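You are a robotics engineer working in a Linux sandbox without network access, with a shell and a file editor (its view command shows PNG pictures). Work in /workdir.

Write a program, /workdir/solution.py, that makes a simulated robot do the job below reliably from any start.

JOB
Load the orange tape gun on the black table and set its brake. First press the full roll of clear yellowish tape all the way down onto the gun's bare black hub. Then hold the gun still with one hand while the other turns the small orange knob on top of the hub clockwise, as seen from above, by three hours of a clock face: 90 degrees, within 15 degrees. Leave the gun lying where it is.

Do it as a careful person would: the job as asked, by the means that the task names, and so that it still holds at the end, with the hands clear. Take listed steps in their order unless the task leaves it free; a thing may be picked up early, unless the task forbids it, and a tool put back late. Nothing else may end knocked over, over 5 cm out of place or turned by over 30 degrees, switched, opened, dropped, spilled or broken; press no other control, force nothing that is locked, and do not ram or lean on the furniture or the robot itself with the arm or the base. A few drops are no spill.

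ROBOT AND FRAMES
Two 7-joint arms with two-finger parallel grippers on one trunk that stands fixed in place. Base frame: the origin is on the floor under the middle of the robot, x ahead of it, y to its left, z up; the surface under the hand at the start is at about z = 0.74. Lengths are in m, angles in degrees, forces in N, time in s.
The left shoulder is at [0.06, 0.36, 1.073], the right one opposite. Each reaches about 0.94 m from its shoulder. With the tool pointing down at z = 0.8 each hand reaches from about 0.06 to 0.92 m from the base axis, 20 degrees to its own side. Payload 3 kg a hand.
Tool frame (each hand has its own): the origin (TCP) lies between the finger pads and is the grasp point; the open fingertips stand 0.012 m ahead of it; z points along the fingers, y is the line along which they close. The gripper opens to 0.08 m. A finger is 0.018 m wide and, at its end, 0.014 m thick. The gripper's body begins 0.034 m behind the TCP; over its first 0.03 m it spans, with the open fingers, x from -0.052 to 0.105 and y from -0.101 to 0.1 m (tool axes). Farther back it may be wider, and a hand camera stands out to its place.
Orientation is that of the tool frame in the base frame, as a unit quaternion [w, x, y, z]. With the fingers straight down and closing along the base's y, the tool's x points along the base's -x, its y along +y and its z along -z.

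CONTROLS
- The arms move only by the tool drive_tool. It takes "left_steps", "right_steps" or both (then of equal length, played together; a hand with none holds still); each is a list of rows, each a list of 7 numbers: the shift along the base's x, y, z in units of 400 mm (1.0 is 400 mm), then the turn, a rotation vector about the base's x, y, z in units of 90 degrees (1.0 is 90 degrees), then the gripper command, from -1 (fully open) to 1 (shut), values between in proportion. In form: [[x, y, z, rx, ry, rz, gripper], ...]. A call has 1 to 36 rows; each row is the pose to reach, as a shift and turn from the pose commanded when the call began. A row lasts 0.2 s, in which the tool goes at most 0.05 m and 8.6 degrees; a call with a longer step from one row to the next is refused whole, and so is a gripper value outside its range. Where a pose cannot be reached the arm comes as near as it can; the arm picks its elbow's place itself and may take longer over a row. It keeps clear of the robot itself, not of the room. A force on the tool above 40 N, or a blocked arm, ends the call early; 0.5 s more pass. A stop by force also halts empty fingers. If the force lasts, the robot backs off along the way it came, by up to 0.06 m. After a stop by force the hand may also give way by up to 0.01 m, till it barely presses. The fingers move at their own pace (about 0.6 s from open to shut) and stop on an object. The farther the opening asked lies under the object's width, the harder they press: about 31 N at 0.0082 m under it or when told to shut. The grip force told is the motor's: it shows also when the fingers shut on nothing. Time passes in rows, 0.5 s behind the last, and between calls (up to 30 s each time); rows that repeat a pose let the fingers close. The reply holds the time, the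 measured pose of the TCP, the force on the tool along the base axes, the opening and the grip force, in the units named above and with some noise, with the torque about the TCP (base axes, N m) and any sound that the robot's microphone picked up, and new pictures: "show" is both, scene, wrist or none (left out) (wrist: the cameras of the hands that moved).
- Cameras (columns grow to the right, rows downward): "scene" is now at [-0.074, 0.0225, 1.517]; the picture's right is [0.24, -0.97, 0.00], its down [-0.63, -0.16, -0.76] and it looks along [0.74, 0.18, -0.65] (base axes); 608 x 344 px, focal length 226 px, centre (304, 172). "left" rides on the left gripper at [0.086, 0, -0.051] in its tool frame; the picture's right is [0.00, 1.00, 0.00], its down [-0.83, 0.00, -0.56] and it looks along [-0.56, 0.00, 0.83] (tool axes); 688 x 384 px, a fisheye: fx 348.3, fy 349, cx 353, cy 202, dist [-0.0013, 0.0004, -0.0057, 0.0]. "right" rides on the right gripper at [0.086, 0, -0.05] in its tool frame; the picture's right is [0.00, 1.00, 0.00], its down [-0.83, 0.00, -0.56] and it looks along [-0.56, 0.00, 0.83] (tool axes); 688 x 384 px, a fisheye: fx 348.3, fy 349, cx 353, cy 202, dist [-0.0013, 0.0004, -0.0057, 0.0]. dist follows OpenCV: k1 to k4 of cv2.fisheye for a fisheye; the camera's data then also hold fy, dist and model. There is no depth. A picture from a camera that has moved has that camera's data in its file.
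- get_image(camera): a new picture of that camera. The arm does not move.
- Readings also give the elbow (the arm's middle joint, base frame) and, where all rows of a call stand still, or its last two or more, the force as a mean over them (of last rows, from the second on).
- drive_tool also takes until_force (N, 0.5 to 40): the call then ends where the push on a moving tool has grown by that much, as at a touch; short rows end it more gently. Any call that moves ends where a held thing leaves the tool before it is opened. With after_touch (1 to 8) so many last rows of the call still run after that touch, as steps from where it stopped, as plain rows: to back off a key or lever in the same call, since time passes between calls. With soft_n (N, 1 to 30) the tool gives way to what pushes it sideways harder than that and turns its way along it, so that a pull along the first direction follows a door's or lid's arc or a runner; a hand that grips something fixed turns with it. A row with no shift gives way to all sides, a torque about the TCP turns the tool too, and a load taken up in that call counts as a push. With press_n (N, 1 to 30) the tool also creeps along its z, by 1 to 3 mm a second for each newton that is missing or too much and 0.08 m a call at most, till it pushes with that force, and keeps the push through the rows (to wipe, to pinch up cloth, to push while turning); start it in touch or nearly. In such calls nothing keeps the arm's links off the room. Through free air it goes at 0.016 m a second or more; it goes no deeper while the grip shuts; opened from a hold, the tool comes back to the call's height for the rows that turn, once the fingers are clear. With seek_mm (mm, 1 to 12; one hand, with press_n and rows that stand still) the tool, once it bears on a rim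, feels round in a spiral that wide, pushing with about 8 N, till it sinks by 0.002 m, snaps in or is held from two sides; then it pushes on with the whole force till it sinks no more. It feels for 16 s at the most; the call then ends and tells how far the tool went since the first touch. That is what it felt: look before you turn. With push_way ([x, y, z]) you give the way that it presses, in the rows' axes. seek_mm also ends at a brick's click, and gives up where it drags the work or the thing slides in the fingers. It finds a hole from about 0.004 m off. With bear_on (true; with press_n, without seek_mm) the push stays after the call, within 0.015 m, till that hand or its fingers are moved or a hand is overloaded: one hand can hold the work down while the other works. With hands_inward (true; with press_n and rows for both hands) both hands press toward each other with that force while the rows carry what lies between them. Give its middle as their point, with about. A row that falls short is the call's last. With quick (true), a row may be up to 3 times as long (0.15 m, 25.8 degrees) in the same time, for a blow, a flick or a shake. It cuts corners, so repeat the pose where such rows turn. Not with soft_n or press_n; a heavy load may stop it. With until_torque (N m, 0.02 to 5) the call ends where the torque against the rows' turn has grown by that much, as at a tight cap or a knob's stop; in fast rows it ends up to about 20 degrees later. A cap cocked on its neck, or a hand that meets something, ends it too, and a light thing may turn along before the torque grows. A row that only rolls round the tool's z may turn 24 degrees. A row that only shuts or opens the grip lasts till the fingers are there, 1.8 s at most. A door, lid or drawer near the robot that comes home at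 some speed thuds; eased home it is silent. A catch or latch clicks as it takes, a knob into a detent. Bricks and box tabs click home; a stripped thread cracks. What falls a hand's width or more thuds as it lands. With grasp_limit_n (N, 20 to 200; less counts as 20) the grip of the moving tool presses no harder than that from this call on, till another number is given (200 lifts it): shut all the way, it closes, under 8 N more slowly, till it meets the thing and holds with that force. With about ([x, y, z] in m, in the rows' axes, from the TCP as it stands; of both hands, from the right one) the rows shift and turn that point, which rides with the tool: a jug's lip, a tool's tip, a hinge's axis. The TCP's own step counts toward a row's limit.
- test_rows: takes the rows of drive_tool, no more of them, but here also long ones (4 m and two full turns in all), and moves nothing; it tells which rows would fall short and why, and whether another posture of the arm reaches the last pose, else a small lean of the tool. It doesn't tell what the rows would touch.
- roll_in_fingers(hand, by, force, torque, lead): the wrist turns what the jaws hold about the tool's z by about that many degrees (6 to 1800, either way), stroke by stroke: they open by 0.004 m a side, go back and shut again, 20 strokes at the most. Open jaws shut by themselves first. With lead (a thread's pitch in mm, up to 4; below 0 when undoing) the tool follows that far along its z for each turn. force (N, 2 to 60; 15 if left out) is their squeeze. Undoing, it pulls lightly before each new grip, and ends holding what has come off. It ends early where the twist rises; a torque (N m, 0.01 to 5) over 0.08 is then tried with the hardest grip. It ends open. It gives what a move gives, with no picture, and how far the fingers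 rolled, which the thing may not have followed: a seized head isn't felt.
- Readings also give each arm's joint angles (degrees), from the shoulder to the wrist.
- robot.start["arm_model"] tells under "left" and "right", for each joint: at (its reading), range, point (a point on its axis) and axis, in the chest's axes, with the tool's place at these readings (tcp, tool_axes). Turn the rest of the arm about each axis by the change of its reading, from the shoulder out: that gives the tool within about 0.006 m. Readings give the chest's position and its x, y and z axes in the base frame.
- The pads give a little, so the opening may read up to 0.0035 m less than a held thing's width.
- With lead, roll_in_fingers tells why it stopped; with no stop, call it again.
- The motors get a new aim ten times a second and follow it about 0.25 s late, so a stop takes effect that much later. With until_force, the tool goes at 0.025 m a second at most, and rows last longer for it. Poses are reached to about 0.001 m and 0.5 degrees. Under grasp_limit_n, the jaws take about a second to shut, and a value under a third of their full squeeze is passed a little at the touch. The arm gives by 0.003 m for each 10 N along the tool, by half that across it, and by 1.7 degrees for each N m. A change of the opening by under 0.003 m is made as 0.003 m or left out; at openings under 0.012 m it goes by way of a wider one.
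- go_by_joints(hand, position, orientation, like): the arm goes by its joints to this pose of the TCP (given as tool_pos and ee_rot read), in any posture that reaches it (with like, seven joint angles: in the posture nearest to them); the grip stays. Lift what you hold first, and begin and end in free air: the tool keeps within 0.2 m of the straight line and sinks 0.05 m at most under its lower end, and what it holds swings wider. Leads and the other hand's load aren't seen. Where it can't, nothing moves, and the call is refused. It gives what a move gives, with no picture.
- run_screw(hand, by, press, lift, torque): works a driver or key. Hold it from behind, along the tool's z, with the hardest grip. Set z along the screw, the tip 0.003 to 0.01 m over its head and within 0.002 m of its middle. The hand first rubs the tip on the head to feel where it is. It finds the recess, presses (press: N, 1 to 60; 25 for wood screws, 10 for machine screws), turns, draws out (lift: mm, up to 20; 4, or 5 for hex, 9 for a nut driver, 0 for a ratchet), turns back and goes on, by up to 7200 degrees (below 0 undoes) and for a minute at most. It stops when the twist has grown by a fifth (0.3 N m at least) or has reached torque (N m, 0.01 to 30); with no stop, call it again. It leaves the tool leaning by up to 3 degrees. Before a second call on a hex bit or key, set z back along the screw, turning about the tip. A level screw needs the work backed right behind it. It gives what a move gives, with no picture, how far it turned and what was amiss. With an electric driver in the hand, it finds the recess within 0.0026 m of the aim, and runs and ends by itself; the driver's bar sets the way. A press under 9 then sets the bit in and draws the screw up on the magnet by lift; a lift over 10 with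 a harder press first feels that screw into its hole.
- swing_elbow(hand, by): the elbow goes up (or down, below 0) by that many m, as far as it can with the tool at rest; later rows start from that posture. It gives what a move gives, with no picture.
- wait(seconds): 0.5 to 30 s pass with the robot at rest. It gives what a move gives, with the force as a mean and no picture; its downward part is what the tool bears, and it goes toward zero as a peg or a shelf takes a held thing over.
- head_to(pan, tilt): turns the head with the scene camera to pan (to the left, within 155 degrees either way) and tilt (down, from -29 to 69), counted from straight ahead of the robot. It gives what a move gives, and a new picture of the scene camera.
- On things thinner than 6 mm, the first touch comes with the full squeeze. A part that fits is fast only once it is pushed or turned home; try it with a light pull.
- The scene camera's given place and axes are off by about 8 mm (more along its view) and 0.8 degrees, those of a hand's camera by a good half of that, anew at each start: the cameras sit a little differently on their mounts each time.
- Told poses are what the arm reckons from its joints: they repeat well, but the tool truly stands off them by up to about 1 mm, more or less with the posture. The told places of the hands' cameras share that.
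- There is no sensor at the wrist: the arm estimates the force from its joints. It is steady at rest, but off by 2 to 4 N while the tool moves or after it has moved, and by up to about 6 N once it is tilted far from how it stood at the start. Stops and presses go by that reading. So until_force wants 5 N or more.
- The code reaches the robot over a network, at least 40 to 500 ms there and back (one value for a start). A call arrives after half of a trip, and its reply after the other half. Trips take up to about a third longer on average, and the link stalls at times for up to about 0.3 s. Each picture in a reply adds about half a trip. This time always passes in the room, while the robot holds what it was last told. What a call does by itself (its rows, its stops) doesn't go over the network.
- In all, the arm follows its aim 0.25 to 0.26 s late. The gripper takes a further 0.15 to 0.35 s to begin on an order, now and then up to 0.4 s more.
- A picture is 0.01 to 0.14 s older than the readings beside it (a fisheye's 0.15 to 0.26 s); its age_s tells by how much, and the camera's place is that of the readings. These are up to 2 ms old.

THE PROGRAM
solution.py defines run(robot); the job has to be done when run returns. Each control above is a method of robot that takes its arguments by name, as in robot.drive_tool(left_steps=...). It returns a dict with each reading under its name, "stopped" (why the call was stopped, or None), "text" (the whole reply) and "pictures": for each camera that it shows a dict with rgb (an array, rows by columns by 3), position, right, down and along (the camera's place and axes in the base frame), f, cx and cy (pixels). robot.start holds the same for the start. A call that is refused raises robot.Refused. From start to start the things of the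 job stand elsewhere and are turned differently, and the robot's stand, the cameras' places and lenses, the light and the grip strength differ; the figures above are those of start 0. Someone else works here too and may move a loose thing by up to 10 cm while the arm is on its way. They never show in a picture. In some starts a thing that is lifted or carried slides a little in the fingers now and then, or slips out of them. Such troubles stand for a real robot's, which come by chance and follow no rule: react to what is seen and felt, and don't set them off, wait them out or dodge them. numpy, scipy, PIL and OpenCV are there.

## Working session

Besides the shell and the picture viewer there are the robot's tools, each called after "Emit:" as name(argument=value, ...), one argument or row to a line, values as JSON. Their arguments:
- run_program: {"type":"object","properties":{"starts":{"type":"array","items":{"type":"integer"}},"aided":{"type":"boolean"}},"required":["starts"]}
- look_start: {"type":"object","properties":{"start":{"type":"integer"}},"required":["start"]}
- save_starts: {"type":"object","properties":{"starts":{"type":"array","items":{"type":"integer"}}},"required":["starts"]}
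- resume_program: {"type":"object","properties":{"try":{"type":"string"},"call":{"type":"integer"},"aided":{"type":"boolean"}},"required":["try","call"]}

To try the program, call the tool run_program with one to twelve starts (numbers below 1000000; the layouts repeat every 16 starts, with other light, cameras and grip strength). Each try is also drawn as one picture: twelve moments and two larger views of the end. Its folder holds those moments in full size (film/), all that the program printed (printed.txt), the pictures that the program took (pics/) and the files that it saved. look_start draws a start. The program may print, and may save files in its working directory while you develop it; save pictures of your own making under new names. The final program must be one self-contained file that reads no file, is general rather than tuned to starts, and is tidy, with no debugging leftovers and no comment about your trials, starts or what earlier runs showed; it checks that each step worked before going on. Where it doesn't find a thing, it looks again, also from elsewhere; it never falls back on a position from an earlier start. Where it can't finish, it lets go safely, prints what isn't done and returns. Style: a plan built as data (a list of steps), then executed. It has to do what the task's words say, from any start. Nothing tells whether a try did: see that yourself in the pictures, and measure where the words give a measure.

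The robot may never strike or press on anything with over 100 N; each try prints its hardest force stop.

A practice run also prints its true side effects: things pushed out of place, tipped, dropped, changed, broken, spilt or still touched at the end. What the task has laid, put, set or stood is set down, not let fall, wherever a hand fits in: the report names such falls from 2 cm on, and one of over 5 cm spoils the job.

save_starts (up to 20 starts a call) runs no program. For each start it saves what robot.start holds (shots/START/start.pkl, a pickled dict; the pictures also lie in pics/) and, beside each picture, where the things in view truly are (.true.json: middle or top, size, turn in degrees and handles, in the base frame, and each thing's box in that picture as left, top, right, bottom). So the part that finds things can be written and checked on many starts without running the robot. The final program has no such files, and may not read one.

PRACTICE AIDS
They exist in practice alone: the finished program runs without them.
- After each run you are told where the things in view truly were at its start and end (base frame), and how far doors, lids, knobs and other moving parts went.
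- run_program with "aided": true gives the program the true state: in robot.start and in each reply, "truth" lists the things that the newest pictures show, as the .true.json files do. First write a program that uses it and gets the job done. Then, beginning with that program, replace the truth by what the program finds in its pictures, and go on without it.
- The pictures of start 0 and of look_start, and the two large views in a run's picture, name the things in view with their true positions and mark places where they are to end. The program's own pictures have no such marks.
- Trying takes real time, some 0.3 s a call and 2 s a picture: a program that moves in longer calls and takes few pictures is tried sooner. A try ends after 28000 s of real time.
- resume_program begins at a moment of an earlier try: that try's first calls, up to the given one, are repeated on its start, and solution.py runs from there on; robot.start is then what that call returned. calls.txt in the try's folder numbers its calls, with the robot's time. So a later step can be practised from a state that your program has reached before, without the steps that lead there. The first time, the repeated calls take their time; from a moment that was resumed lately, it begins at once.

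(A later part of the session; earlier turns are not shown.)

Emit:
run_program(
  starts=[32,33,34,36,37,38,40,41,42,43,45,47],
)

```text
start 32: the program ran to its end; ended at 123 s after 60 calls; force stops 0; side effects: none; picture: runs/013_start32/film.png
truly, at the start (base frame, m): clear tape roll middle [0.812, -0.285, 0.776], turned -54.0 degrees; orange tape gun hub top [0.647, 0.122, 0.746], turned -90.0 degrees; orange tape gun middle [0.737, 0.084, 0.782], turned -90.0 degrees; orange gun brake knob middle [0.647, 0.122, 0.823], turned to 0.0 degrees (shut 0.0, open 180.0); orange gun hub spring middle [0.665, 0.153, 0.778], slid to -0.0 (shut 0.0, open 0.004); orange gun hub middle [0.647, 0.121, 0.777], turned to -0.0 degrees (shut 0.0, open 360.0)
truly, at the end (base frame, m): clear tape roll middle [0.648, 0.12, 0.782], turned -55.0 degrees; orange tape gun middle [0.738, 0.083, 0.782], turned -89.0 degrees; orange gun brake knob middle [0.648, 0.12, 0.823], turned to 90.0 degrees (shut 0.0, open 180.0)
truly, parts that move: orange gun brake knob turns from 0 (shut) to 180 (open) degrees: 0 at the start, 0 to 90 on the way, 90 at the end; orange gun hub spring slides from 0 (shut) to 4 (open) mm: -0 at the start, -0 to 2.4 on the way, 2.2 at the end; orange gun hub turns from 0 (shut) to 360 (open) degrees: -0 at the start, -1.1 to -0 on the way, -1.1 at the end; orange gun tape guide turns from 0 (shut) to 38 (open) degrees: -0.2 at the start, -0.2 to -0.2 on the way, -0.2 at the end; orange gun roller turns from 0 (shut) to 360 (open) degrees: -0 at the start, -0.1 to -0 on the way, -0.1 at the end; orange gun wiper turns from -20 (shut) to 50 (open) degrees: 0 at the start, 0 to 0 on the way, 0 at the end; eighth clear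 tape length turns from 0 (shut) to 140 (open) degrees: 0 at the start, 0 to 0 on the way, 0 at the end; clear tape end turns from 0 (shut) to 140 (open) degrees: 0 at the start, 0 to 0 on the way, 0 at the end
The roll is seated and the brake is set.

start 33: the program ran to its end; ended at 141 s after 74 calls; force stops 0; side effects: none; picture: runs/013_start33/film.png
truly, at the start (base frame, m): clear tape roll middle [0.547, -0.162, 0.776], turned 98.0 degrees; orange tape gun hub top [0.597, 0.072, 0.746], turned -90.0 degrees; orange tape gun middle [0.687, 0.034, 0.782], turned -90.0 degrees; orange gun brake knob middle [0.597, 0.072, 0.823], turned to 0.0 degrees (shut 0.0, open 180.0); orange gun hub spring middle [0.615, 0.103, 0.778], slid to -0.0 (shut 0.0, open 0.004); third clear tape length middle [0.497, -0.135, 0.776], turned to 0.0 degrees (shut 0.0, open 140.0); orange gun hub middle [0.597, 0.071, 0.777], turned to -0.0 degrees (shut 0.0, open 360.0); second clear tape length middle [0.51, -0.118, 0.776], turned to -0.0 degrees (shut 0.0, open 140.0); first clear tape length middle [0.529, -0.108, 0.776], turned to -0.0 degrees (shut 0.0, open 140.0); orange gun wiper middle [0.596, -0.047, 0.782], turned to 0.0 degrees (shut -20.0, open 50.0); orange gun tape guide middle [0.688, -0.008, 0.786], turned to -0.2 degrees (shut 0.0, open 38.0); orange gun roller middle [0.661, -0.026, 0.782], turned to -0.0 degrees (shut 0.0, open 360.0)
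truly, at the end (base frame, m): clear tape roll middle [0.597, 0.09, 0.782], turned 80.0 degrees; orange tape gun middle [0.679, 0.036, 0.782], turned -100.0 degrees; orange gun brake knob middle [0.597, 0.089, 0.823], turned to 89.9 degrees (shut 0.0, open 180.0)
truly, parts that move: orange gun brake knob turns from 0 (shut) to 180 (open) degrees: 0 at the start, 0 to 89.9 on the way, 89.9 at the end; orange gun hub spring slides from 0 (shut) to 4 (open) mm: -0 at the start, -0 to 4 on the way, 1.6 at the end; third clear tape length turns from 0 (shut) to 140 (open) degrees: 0 at the start, 0 to 0 on the way, 0 at the end; orange gun hub turns from 0 (shut) to 360 (open) degrees: -0 at the start, -0 to 14.9 on the way, 14.9 at the end; second clear tape length turns from 0 (shut) to 140 (open) degrees: -0 at the start, -0 to -0 on the way, -0 at the end; first clear tape length turns from 0 (shut) to 140 (open) degrees: -0 at the start, -0.1 to -0 on the way, -0 at the end; orange gun wiper turns from -20 (shut) to 50 (open) degrees: 0 at the start, -0.1 to 0 on the way, -0 at the end; orange gun tape guide turns from 0 (shut) to 38 (open) degrees: -0.2 at the start, -0.2 to -0.2 on the way, -0.2 at the end
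Could not set the roll on the hub: the roll slipped out of the fingers.
Could not press the roll all the way down: the roll is not down on its seat.
The roll is seated and the brake is set.

start 34: the program ran to its end; ended at 141 s after 60 calls; force stops 0; side effects: none; picture: runs/013_start34/film.png
truly, at the start (base frame, m): clear tape roll middle [0.768, -0.159, 0.776], turned -103.0 degrees; orange tape gun hub top [0.597, 0.172, 0.746], turned -90.0 degrees; orange tape gun middle [0.687, 0.134, 0.782], turned -90.0 degrees; orange gun brake knob middle [0.597, 0.172, 0.823], turned to 0.0 degrees (shut 0.0, open 180.0); orange gun wiper middle [0.596, 0.054, 0.782], turned to 0.0 degrees (shut -20.0, open 50.0); orange gun roller middle [0.661, 0.074, 0.782], turned to -0.0 degrees (shut 0.0, open 360.0); orange gun hub spring middle [0.615, 0.203, 0.778], slid to -0.0 (shut 0.0, open 0.004); orange gun hub middle [0.597, 0.171, 0.777], turned to -0.0 degrees (shut 0.0, open 360.0); orange gun tape guide middle [0.688, 0.092, 0.786], turned to -0.2 degrees (shut 0.0, open 38.0)
truly, at the end (base frame, m): clear tape roll middle [0.6, 0.174, 0.782], turned -107.0 degrees; orange tape gun middle [0.69, 0.134, 0.782], turned -91.0 degrees; orange gun brake knob middle [0.6, 0.173, 0.823], turned to 90.0 degrees (shut 0.0, open 180.0)
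truly, parts that move: orange gun brake knob turns from 0 (shut) to 180 (open) degrees: 0 at the start, 0 to 90 on the way, 90 at the end; orange gun wiper turns from -20 (shut) to 50 (open) degrees: 0 at the start, 0 to 0 on the way, 0 at the end; orange gun roller turns from 0 (shut) to 360 (open) degrees: -0 at the start, -0.1 to -0 on the way, -0.1 at the end; orange gun hub spring slides from 0 (shut) to 4 (open) mm: -0 at the start, -0 to 2.3 on the way, 1.9 at the end; orange gun hub turns from 0 (shut) to 360 (open) degrees: -0 at the start, -0.1 to 1.3 on the way, 1 at the end; orange gun tape guide turns from 0 (shut) to 38 (open) degrees: -0.2 at the start, -0.2 to -0.2 on the way, -0.2 at the end; clear tape end turns from 0 (shut) to 140 (open) degrees: 0 at the start, 0 to 0 on the way, 0 at the end; eighth clear tape length turns from 0 (shut) to 140 (open) degrees: 0 at the start, 0 to 0 on the way, 0 at the end
The roll is seated and the brake is set.

start 36: the program ran to its end; ended at 139 s after 58 calls; force stops 0; side effects: none; picture: runs/013_start36/film.png
truly, at the start (base frame, m): clear tape roll middle [0.482, 0.067, 0.776], turned 19.0 degrees; orange tape gun hub top [0.647, 0.172, 0.746], turned -90.0 degrees; orange tape gun middle [0.737, 0.134, 0.782], turned -90.0 degrees; orange gun brake knob middle [0.647, 0.172, 0.823], turned to 0.0 degrees (shut 0.0, open 180.0); orange gun wiper middle [0.646, 0.053, 0.782], turned to 0.0 degrees (shut -20.0, open 50.0); fourth clear tape length middle [0.478, 0.124, 0.776], turned to 0.0 degrees (shut 0.0, open 140.0); fifth clear tape length middle [0.457, 0.119, 0.776], turned to -0.0 degrees (shut 0.0, open 140.0); third clear tape length middle [0.499, 0.122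, 0.776], turned to 0.0 degrees (shut 0.0, open 140.0); orange gun roller middle [0.711, 0.074, 0.782], turned to -0.0 degrees (shut 0.0, open 360.0); sixth clear tape length middle [0.44, 0.106, 0.776], turned to 0.0 degrees (shut 0.0, open 140.0); orange gun hub spring middle [0.665, 0.203, 0.778], slid to -0.0 (shut 0.0, open 0.004); orange gun tape guide middle [0.738, 0.092, 0.786], turned to -0.2 degrees (shut 0.0, open 38.0); orange gun hub middle [0.647, 0.171, 0.777], turned to -0.0 degrees (shut 0.0, open 360.0)
truly, at the end (base frame, m): clear tape roll middle [0.65, 0.173, 0.782], turned 61.0 degrees; orange tape gun middle [0.739, 0.134, 0.782], turned -90.0 degrees; orange gun brake knob middle [0.649, 0.172, 0.823], turned to 89.9 degrees (shut 0.0, open 180.0)
truly, parts that move: orange gun brake knob turns from 0 (shut) to 180 (open) degrees: 0 at the start, 0 to 89.9 on the way, 89.9 at the end; orange gun wiper turns from -20 (shut) to 50 (open) degrees: 0 at the start, 0 to 0 on the way, -0 at the end; fourth clear tape length turns from 0 (shut) to 140 (open) degrees: 0 at the start, 0 to 0 on the way, -0 at the end; fifth clear tape length turns from 0 (shut) to 140 (open) degrees: -0 at the start, -0 to -0 on the way, -0 at the end; third clear tape length turns from 0 (shut) to 140 (open) degrees: 0 at the start, -0.1 to 0 on the way, -0 at the end; orange gun roller turns from 0 (shut) to 360 (open) degrees: -0 at the start, -0.1 to -0 on the way, -0.1 at the end; sixth clear tape length turns from 0 (shut) to 140 (open) degrees: 0 at the start, 0 to 0 on the way, -0 at the end; orange gun hub spring slides from 0 (shut) to 4 (open) mm: -0 at the start, -0 to 1.9 on the way, 1.6 at the end
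The roll is seated and the brake is set.

start 37: the program ran to its end; ended at 122 s after 61 calls; force stops 0; side effects: none; picture: runs/013_start37/film.png
truly, at the start (base frame, m): clear tape roll middle [0.731, -0.245, 0.776], turned -60.0 degrees; orange tape gun hub top [0.597, 0.122, 0.746], turned -90.0 degrees; orange tape gun middle [0.687, 0.084, 0.782], turned -90.0 degrees; orange gun brake knob middle [0.597, 0.122, 0.823], turned to 0.0 degrees (shut 0.0, open 180.0); clear tape end middle [0.7, -0.197, 0.776], turned to 0.0 degrees (shut 0.0, open 140.0); eighth clear tape length middle [0.72, -0.189, 0.776], turned to 0.0 degrees (shut 0.0, open 140.0); orange gun hub spring middle [0.615, 0.153, 0.778], slid to -0.0 (shut 0.0, open 0.004); orange gun hub middle [0.597, 0.121, 0.777], turned to -0.0 degrees (shut 0.0, open 360.0); orange gun wiper middle [0.596, 0.003, 0.782], turned to 0.0 degrees (shut -20.0, open 50.0); orange gun roller middle [0.661, 0.024, 0.782], turned to -0.0 degrees (shut 0.0, open 360.0)
truly, at the end (base frame, m): clear tape roll middle [0.597, 0.122, 0.782], turned -59.0 degrees; orange tape gun middle [0.687, 0.083, 0.782], turned -90.0 degrees; orange gun brake knob middle [0.597, 0.121, 0.823], turned to 89.7 degrees (shut 0.0, open 180.0)
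truly, parts that move: orange gun brake knob turns from 0 (shut) to 180 (open) degrees: 0 at the start, 0 to 89.7 on the way, 89.7 at the end; clear tape end turns from 0 (shut) to 140 (open) degrees: 0 at the start, 0 to 0 on the way, 0 at the end; eighth clear tape length turns from 0 (shut) to 140 (open) degrees: 0 at the start, 0 to 0 on the way, 0 at the end; orange gun hub spring slides from 0 (shut) to 4 (open) mm: -0 at the start, -0 to 2 on the way, 1.6 at the end; orange gun hub turns from 0 (shut) to 360 (open) degrees: -0 at the start, -0.5 to 1 on the way, 0.9 at the end; orange gun wiper turns from -20 (shut) to 50 (open) degrees: 0 at the start, 0 to 0 on the way, 0 at the end; orange gun roller turns from 0 (shut) to 360 (open) degrees: -0 at the start, -0.1 to -0 on the way, -0.1 at the end; orange gun tape guide turns from 0 (shut) to 38 (open) degrees: -0.2 at the start, -0.2 to -0.2 on the way, -0.2 at the end
The roll is seated and the brake is set.

start 38: the program ran to its end; ended at 119 s after 59 calls; force stops 0; side effects: none; picture: runs/013_start38/film.png
truly, at the start (base frame, m): clear tape roll middle [0.537, -0.214, 0.776], turned -147.0 degrees; orange tape gun hub top [0.547, 0.122, 0.746], turned -90.0 degrees; orange tape gun middle [0.637, 0.084, 0.782], turned -90.0 degrees; orange gun brake knob middle [0.547, 0.122, 0.823], turned to 0.0 degrees (shut 0.0, open 180.0); clear tape end middle [0.583, -0.18, 0.776], turned to 0.0 degrees (shut 0.0, open 140.0); orange gun wiper middle [0.546, 0.004, 0.782], turned to 0.0 degrees (shut -20.0, open 50.0); orange gun hub spring middle [0.565, 0.153, 0.778], slid to -0.0 (shut 0.0, open 0.004); orange gun roller middle [0.611, 0.024, 0.782], turned to -0.0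 degrees (shut 0.0, open 360.0); orange gun hub middle [0.547, 0.121, 0.777], turned to -0.0 degrees (shut 0.0, open 360.0); orange gun tape guide middle [0.638, 0.042, 0.786], turned to -0.2 degrees (shut 0.0, open 38.0)
truly, at the end (base frame, m): clear tape roll middle [0.548, 0.123, 0.782], turned -151.0 degrees; orange tape gun middle [0.637, 0.084, 0.782], turned -90.0 degrees; orange gun brake knob middle [0.547, 0.122, 0.823], turned to 89.7 degrees (shut 0.0, open 180.0)
truly, parts that move: orange gun brake knob turns from 0 (shut) to 180 (open) degrees: 0 at the start, 0 to 89.7 on the way, 89.7 at the end; clear tape end turns from 0 (shut) to 140 (open) degrees: 0 at the start, 0 to 0 on the way, 0 at the end; orange gun wiper turns from -20 (shut) to 50 (open) degrees: 0 at the start, 0 to 0 on the way, 0 at the end; orange gun hub spring slides from 0 (shut) to 4 (open) mm: -0 at the start, -0 to 2.3 on the way, 1.6 at the end; orange gun roller turns from 0 (shut) to 360 (open) degrees: -0 at the start, -0.1 to -0 on the way, -0.1 at the end; orange gun hub turns from 0 (shut) to 360 (open) degrees: -0 at the start, -0.9 to -0 on the way, -0.9 at the end; orange gun tape guide turns from 0 (shut) to 38 (open) degrees: -0.2 at the start, -0.2 to -0.2 on the way, -0.2 at the end; eighth clear tape length turns from 0 (shut) to 140 (open) degrees: 0 at the start, 0 to 0 on the way, 0 at the end
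The roll is seated and the brake is set.

start 40: the program ran to its end; ended at 118 s after 59 calls; force stops 0; side effects: none; picture: runs/013_start40/film.png
truly, at the start (base frame, m): clear tape roll middle [0.497, -0.092, 0.776], turned 34.0 degrees; orange tape gun hub top [0.597, 0.172, 0.746], turned -90.0 degrees; orange tape gun middle [0.687, 0.134, 0.782], turned -90.0 degrees; orange gun brake knob middle [0.597, 0.172, 0.823], turned to 0.0 degrees (shut 0.0, open 180.0); orange gun hub spring middle [0.615, 0.203, 0.778], slid to -0.0 (shut 0.0, open 0.004); orange gun hub middle [0.597, 0.171, 0.777], turned to -0.0 degrees (shut 0.0, open 360.0); second clear tape length middle [0.52, -0.04, 0.776], turned to -0.0 degrees (shut 0.0, open 140.0); third clear tape length middle [0.499, -0.035, 0.776], turned to 0.0 degrees (shut 0.0, open 140.0); fourth clear tape length middle [0.478, -0.038, 0.776], turned to 0.0 degrees (shut 0.0, open 140.0); seventh clear tape length middle [0.44, -0.086, 0.776], turned to 0.0 degrees (shut 0.0, open 140.0); fifth clear tape length middle [0.46, -0.048, 0.776], turned to -0.0 degrees (shut 0.0, open 140.0); sixth clear tape length middle [0.446, -0.065, 0.776], turned to 0.0 degrees (shut 0.0, open 140.0); orange gun wiper middle [0.596, 0.053, 0.782], turned to 0.0 degrees (shut -20.0, open 50.0); orange gun roller middle [0.661, 0.074, 0.782], turned to -0.0 degrees (shut 0.0, open 360.0); orange gun tape guide middle [0.688, 0.092, 0.786], turned to -0.2 degrees (shut 0.0, open 38.0)
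truly, at the end (base frame, m): clear tape roll middle [0.596, 0.172, 0.782], turned 89.0 degrees; orange tape gun middle [0.686, 0.133, 0.782], turned -90.0 degrees; orange gun brake knob middle [0.596, 0.171, 0.823], turned to 89.5 degrees (shut 0.0, open 180.0)
truly, parts that move: orange gun brake knob turns from 0 (shut) to 180 (open) degrees: 0 at the start, 0 to 89.5 on the way, 89.5 at the end; orange gun hub spring slides from 0 (shut) to 4 (open) mm: -0 at the start, -0 to 1.9 on the way, 1.6 at the end; orange gun hub turns from 0 (shut) to 360 (open) degrees: -0 at the start, -2.1 to -0 on the way, -1.7 at the end; second clear tape length turns from 0 (shut) to 140 (open) degrees: -0 at the start, -0.1 to -0 on the way, 0 at the end; third clear tape length turns from 0 (shut) to 140 (open) degrees: 0 at the start, -0.1 to 0 on the way, -0 at the end; fourth clear tape length turns from 0 (shut) to 140 (open) degrees: 0 at the start, 0 to 0 on the way, -0 at the end; seventh clear tape length turns from 0 (shut) to 140 (open) degrees: 0 at the start, 0 to 0 on the way, 0 at the end; fifth clear tape length turns from 0 (shut) to 140 (open) degrees: -0 at the start, -0 to -0 on the way, -0 at the end
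The roll is seated and the brake is set.

start 41: the program ran to its end; ended at 116 s after 61 calls; force stops 0; side effects: none; picture: runs/013_start41/film.png
truly, at the start (base frame, m): clear tape roll middle [0.471, -0.171, 0.776], turned 134.0 degrees; orange tape gun hub top [0.597, 0.072, 0.746], turned -90.0 degrees; orange tape gun middle [0.687, 0.034, 0.782], turned -90.0 degrees; orange gun brake knob middle [0.597, 0.072, 0.823], turned to 0.0 degrees (shut 0.0, open 180.0); orange gun hub spring middle [0.615, 0.103, 0.778], slid to -0.0 (shut 0.0, open 0.004); orange gun wiper middle [0.596, -0.047, 0.782], turned to 0.0 degrees (shut -20.0, open 50.0); orange gun hub middle [0.597, 0.071, 0.777], turned to -0.0 degrees (shut 0.0, open 360.0); orange gun roller middle [0.661, -0.026, 0.782], turned to -0.0 degrees (shut 0.0, open 360.0); orange gun tape guide middle [0.688, -0.008, 0.786], turned to -0.2 degrees (shut 0.0, open 38.0); first clear tape length middle [0.424, -0.138, 0.776], turned to -0.0 degrees (shut 0.0, open 140.0); second clear tape length middle [0.415, -0.158, 0.776], turned to -0.0 degrees (shut 0.0, open 140.0)
truly, at the end (base frame, m): clear tape roll middle [0.599, 0.071, 0.782], turned -165.0 degrees; orange tape gun middle [0.689, 0.034, 0.782], turned -89.0 degrees; orange gun brake knob middle [0.598, 0.07, 0.823], turned to 89.9 degrees (shut 0.0, open 180.0)
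truly, parts that move: orange gun brake knob turns from 0 (shut) to 180 (open) degrees: 0 at the start, 0 to 89.9 on the way, 89.9 at the end; orange gun hub spring slides from 0 (shut) to 4 (open) mm: -0 at the start, -0 to 1.8 on the way, 1.6 at the end; orange gun wiper turns from -20 (shut) to 50 (open) degrees: 0 at the start, 0 to 0 on the way, 0 at the end; orange gun hub turns from 0 (shut) to 360 (open) degrees: -0 at the start, -1.5 to -0 on the way, -1.5 at the end; orange gun roller turns from 0 (shut) to 360 (open) degrees: -0 at the start, -0.1 to -0 on the way, -0.1 at the end; orange gun tape guide turns from 0 (shut) to 38 (open) degrees: -0.2 at the start, -0.2 to -0.2 on the way, -0.2 at the end; first clear tape length turns from 0 (shut) to 140 (open) degrees: -0 at the start, -0 to -0 on the way, -0 at the end; second clear tape length turns from 0 (shut) to 140 (open) degrees: -0 at the start, -0 to -0 on the way, -0 at the end
The roll is seated and the brake is set.

start 42: the program ran to its end; ended at 113 s after 58 calls; force stops 0; side effects: none; picture: runs/013_start42/film.png
truly, at the start (base frame, m): clear tape roll middle [0.59, -0.08, 0.776], turned -156.0 degrees; orange tape gun hub top [0.597, 0.222, 0.746], turned -90.0 degrees; orange tape gun middle [0.687, 0.184, 0.782], turned -90.0 degrees; orange gun brake knob middle [0.597, 0.222, 0.823], turned to 0.0 degrees (shut 0.0, open 180.0); orange gun hub spring middle [0.615, 0.253, 0.778], slid to -0.0 (shut 0.0, open 0.004); orange gun hub middle [0.597, 0.221, 0.777], turned to -0.0 degrees (shut 0.0, open 360.0); orange gun tape guide middle [0.688, 0.142, 0.786], turned to -0.2 degrees (shut 0.0, open 38.0); orange gun roller middle [0.661, 0.124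, 0.782], turned to -0.0 degrees (shut 0.0, open 360.0); orange gun wiper middle [0.596, 0.103, 0.782], turned to 0.0 degrees (shut -20.0, open 50.0)
truly, at the end (base frame, m): clear tape roll middle [0.598, 0.223, 0.782], turned -103.0 degrees; orange tape gun middle [0.687, 0.183, 0.782], turned -90.0 degrees; orange gun brake knob middle [0.598, 0.222, 0.823], turned to 89.8 degrees (shut 0.0, open 180.0)
truly, parts that move: orange gun brake knob turns from 0 (shut) to 180 (open) degrees: 0 at the start, 0 to 89.9 on the way, 89.8 at the end; orange gun hub spring slides from 0 (shut) to 4 (open) mm: -0 at the start, -0 to 2.2 on the way, 1.6 at the end; orange gun hub turns from 0 (shut) to 360 (open) degrees: -0 at the start, -0 to 2.9 on the way, 2.9 at the end; orange gun tape guide turns from 0 (shut) to 38 (open) degrees: -0.2 at the start, -0.2 to -0.2 on the way, -0.2 at the end; orange gun roller turns from 0 (shut) to 360 (open) degrees: -0 at the start, -0.1 to -0 on the way, -0.1 at the end; orange gun wiper turns from -20 (shut) to 50 (open) degrees: 0 at the start, 0 to 0 on the way, -0 at the end; clear tape end turns from 0 (shut) to 140 (open) degrees: 0 at the start, 0 to 0 on the way, 0 at the end; eighth clear tape length turns from 0 (shut) to 140 (open) degrees: 0 at the start, 0 to 0 on the way, 0 at the end
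The roll is seated and the brake is set.

start 43: the program ran to its end; ended at 144 s after 60 calls; force stops 0; side effects: none; picture: runs/013_start43/film.png
truly, at the start (base frame, m): clear tape roll middle [0.57, -0.158, 0.776], turned -95.0 degrees; orange tape gun hub top [0.647, 0.072, 0.746], turned -90.0 degrees; orange tape gun middle [0.737, 0.034, 0.782], turned -90.0 degrees; orange gun brake knob middle [0.647, 0.072, 0.823], turned to 0.0 degrees (shut 0.0, open 180.0); clear tape end middle [0.572, -0.101, 0.776], turned to 0.0 degrees (shut 0.0, open 140.0); orange gun wiper middle [0.646, -0.047, 0.782], turned to 0.0 degrees (shut -20.0, open 50.0); orange gun roller middle [0.711, -0.026, 0.782], turned to -0.0 degrees (shut 0.0, open 360.0); orange gun tape guide middle [0.738, -0.008, 0.786], turned to -0.2 degrees (shut 0.0, open 38.0); orange gun hub spring middle [0.665, 0.103, 0.778], slid to -0.0 (shut 0.0, open 0.004); orange gun hub middle [0.647, 0.071, 0.777], turned to -0.0 degrees (shut 0.0, open 360.0)
truly, at the end (base frame, m): clear tape roll middle [0.648, 0.07, 0.782], turned -106.0 degrees; orange tape gun middle [0.739, 0.033, 0.782], turned -89.0 degrees; orange gun brake knob middle [0.648, 0.069, 0.823], turned to 89.5 degrees (shut 0.0, open 180.0)
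truly, parts that move: orange gun brake knob turns from 0 (shut) to 180 (open) degrees: 0 at the start, 0 to 89.5 on the way, 89.5 at the end; clear tape end turns from 0 (shut) to 140 (open) degrees: 0 at the start, 0 to 0 on the way, 0 at the end; orange gun wiper turns from -20 (shut) to 50 (open) degrees: 0 at the start, 0 to 0 on the way, -0 at the end; orange gun roller turns from 0 (shut) to 360 (open) degrees: -0 at the start, -0.1 to -0 on the way, -0.1 at the end; orange gun tape guide turns from 0 (shut) to 38 (open) degrees: -0.2 at the start, -0.2 to -0.2 on the way, -0.2 at the end; orange gun hub spring slides from 0 (shut) to 4 (open) mm: -0 at the start, -0 to 1.9 on the way, 1.6 at the end; orange gun hub turns from 0 (shut) to 360 (open) degrees: -0 at the start, -2.7 to -0 on the way, -2.7 at the end; eighth clear tape length turns from 0 (shut) to 140 (open) degrees: 0 at the start, 0 to 0 on the way, 0 at the end
The roll is seated and the brake is set.

start 45: the program ran to its end; ended at 117 s after 58 calls; force stops 0; side effects: none; picture: runs/013_start45/film.png
truly, at the start (base frame, m): clear tape roll middle [0.524, -0.221, 0.776], turned 164.0 degrees; orange tape gun hub top [0.697, 0.122, 0.746], turned -90.0 degrees; orange tape gun middle [0.787, 0.084, 0.782], turned -90.0 degrees; orange gun brake knob middle [0.697, 0.122, 0.823], turned to 0.0 degrees (shut 0.0, open 180.0); orange gun wiper middle [0.696, 0.004, 0.782], turned to 0.0 degrees (shut -20.0, open 50.0); orange gun hub spring middle [0.715, 0.153, 0.778], slid to -0.0 (shut 0.0, open 0.004); orange gun hub middle [0.697, 0.121, 0.777], turned to -0.0 degrees (shut 0.0, open 360.0)
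truly, at the end (base frame, m): clear tape roll middle [0.698, 0.12, 0.782], turned -134.0 degrees; orange tape gun middle [0.788, 0.084, 0.782], turned -88.0 degrees; orange gun brake knob middle [0.697, 0.12, 0.823], turned to 89.7 degrees (shut 0.0, open 180.0)
truly, parts that move: orange gun brake knob turns from 0 (shut) to 180 (open) degrees: 0 at the start, 0 to 89.7 on the way, 89.7 at the end; orange gun wiper turns from -20 (shut) to 50 (open) degrees: 0 at the start, 0 to 0 on the way, 0 at the end; orange gun hub spring slides from 0 (shut) to 4 (open) mm: -0 at the start, -0 to 1.7 on the way, 1.6 at the end; orange gun hub turns from 0 (shut) to 360 (open) degrees: -0 at the start, -1.1 to -0 on the way, -0.1 at the end; orange gun roller turns from 0 (shut) to 360 (open) degrees: -0 at the start, -0.1 to -0 on the way, -0.1 at the end; orange gun tape guide turns from 0 (shut) to 38 (open) degrees: -0.2 at the start, -0.2 to -0.2 on the way, -0.2 at the end; clear tape end turns from 0 (shut) to 140 (open) degrees: 0 at the start, 0 to 0 on the way, 0 at the end; eighth clear tape length turns from 0 (shut) to 140 (open) degrees: 0 at the start, 0 to 0 on the way, 0 at the end
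The roll is seated and the brake is set.

start 47: the program ran to its end; ended at 139 s after 61 calls; force stops 0; side effects: none; picture: runs/013_start47/film.png
truly, at the start (base frame, m): clear tape roll middle [0.554, -0.168, 0.776], turned -115.0 degrees; orange tape gun hub top [0.647, 0.122, 0.746], turned -90.0 degrees; orange tape gun middle [0.737, 0.084, 0.782], turned -90.0 degrees; orange gun brake knob middle [0.647, 0.122, 0.823], turned to 0.0 degrees (shut 0.0, open 180.0); orange gun hub spring middle [0.665, 0.153, 0.778], slid to -0.0 (shut 0.0, open 0.004); orange gun hub middle [0.647, 0.121, 0.777], turned to -0.0 degrees (shut 0.0, open 360.0); eighth clear tape length middle [0.594, -0.127, 0.776], turned to 0.0 degrees (shut 0.0, open 140.0); clear tape end middle [0.576, -0.115, 0.776], turned to 0.0 degrees (shut 0.0, open 140.0); orange gun wiper middle [0.646, 0.003, 0.782], turned to 0.0 degrees (shut -20.0, open 50.0)
truly, at the end (base frame, m): clear tape roll middle [0.648, 0.121, 0.782], turned -59.0 degrees; orange tape gun middle [0.739, 0.085, 0.782], turned -88.0 degrees; orange gun brake knob middle [0.648, 0.12, 0.823], turned to 89.8 degrees (shut 0.0, open 180.0)
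truly, parts that move: orange gun brake knob turns from 0 (shut) to 180 (open) degrees: 0 at the start, 0 to 89.8 on the way, 89.8 at the end; orange gun hub spring slides from 0 (shut) to 4 (open) mm: -0 at the start, -0 to 1.8 on the way, 1.6 at the end; orange gun hub turns from 0 (shut) to 360 (open) degrees: -0 at the start, -0.8 to 0.1 on the way, -0.8 at the end; eighth clear tape length turns from 0 (shut) to 140 (open) degrees: 0 at the start, 0 to 0 on the way, 0 at the end; clear tape end turns from 0 (shut) to 140 (open) degrees: 0 at the start, 0 to 0 on the way, 0 at the end; orange gun wiper turns from -20 (shut) to 50 (open) degrees: 0 at the start, 0 to 0 on the way, -0 at the end; orange gun roller turns from 0 (shut) to 360 (open) degrees: -0 at the start, -0.1 to -0 on the way, -0.1 at the end; orange gun tape guide turns from 0 (shut) to 38 (open) degrees: -0.2 at the start, -0.2 to -0.2 on the way, -0.2 at the end
The roll is seated and the brake is set.
```

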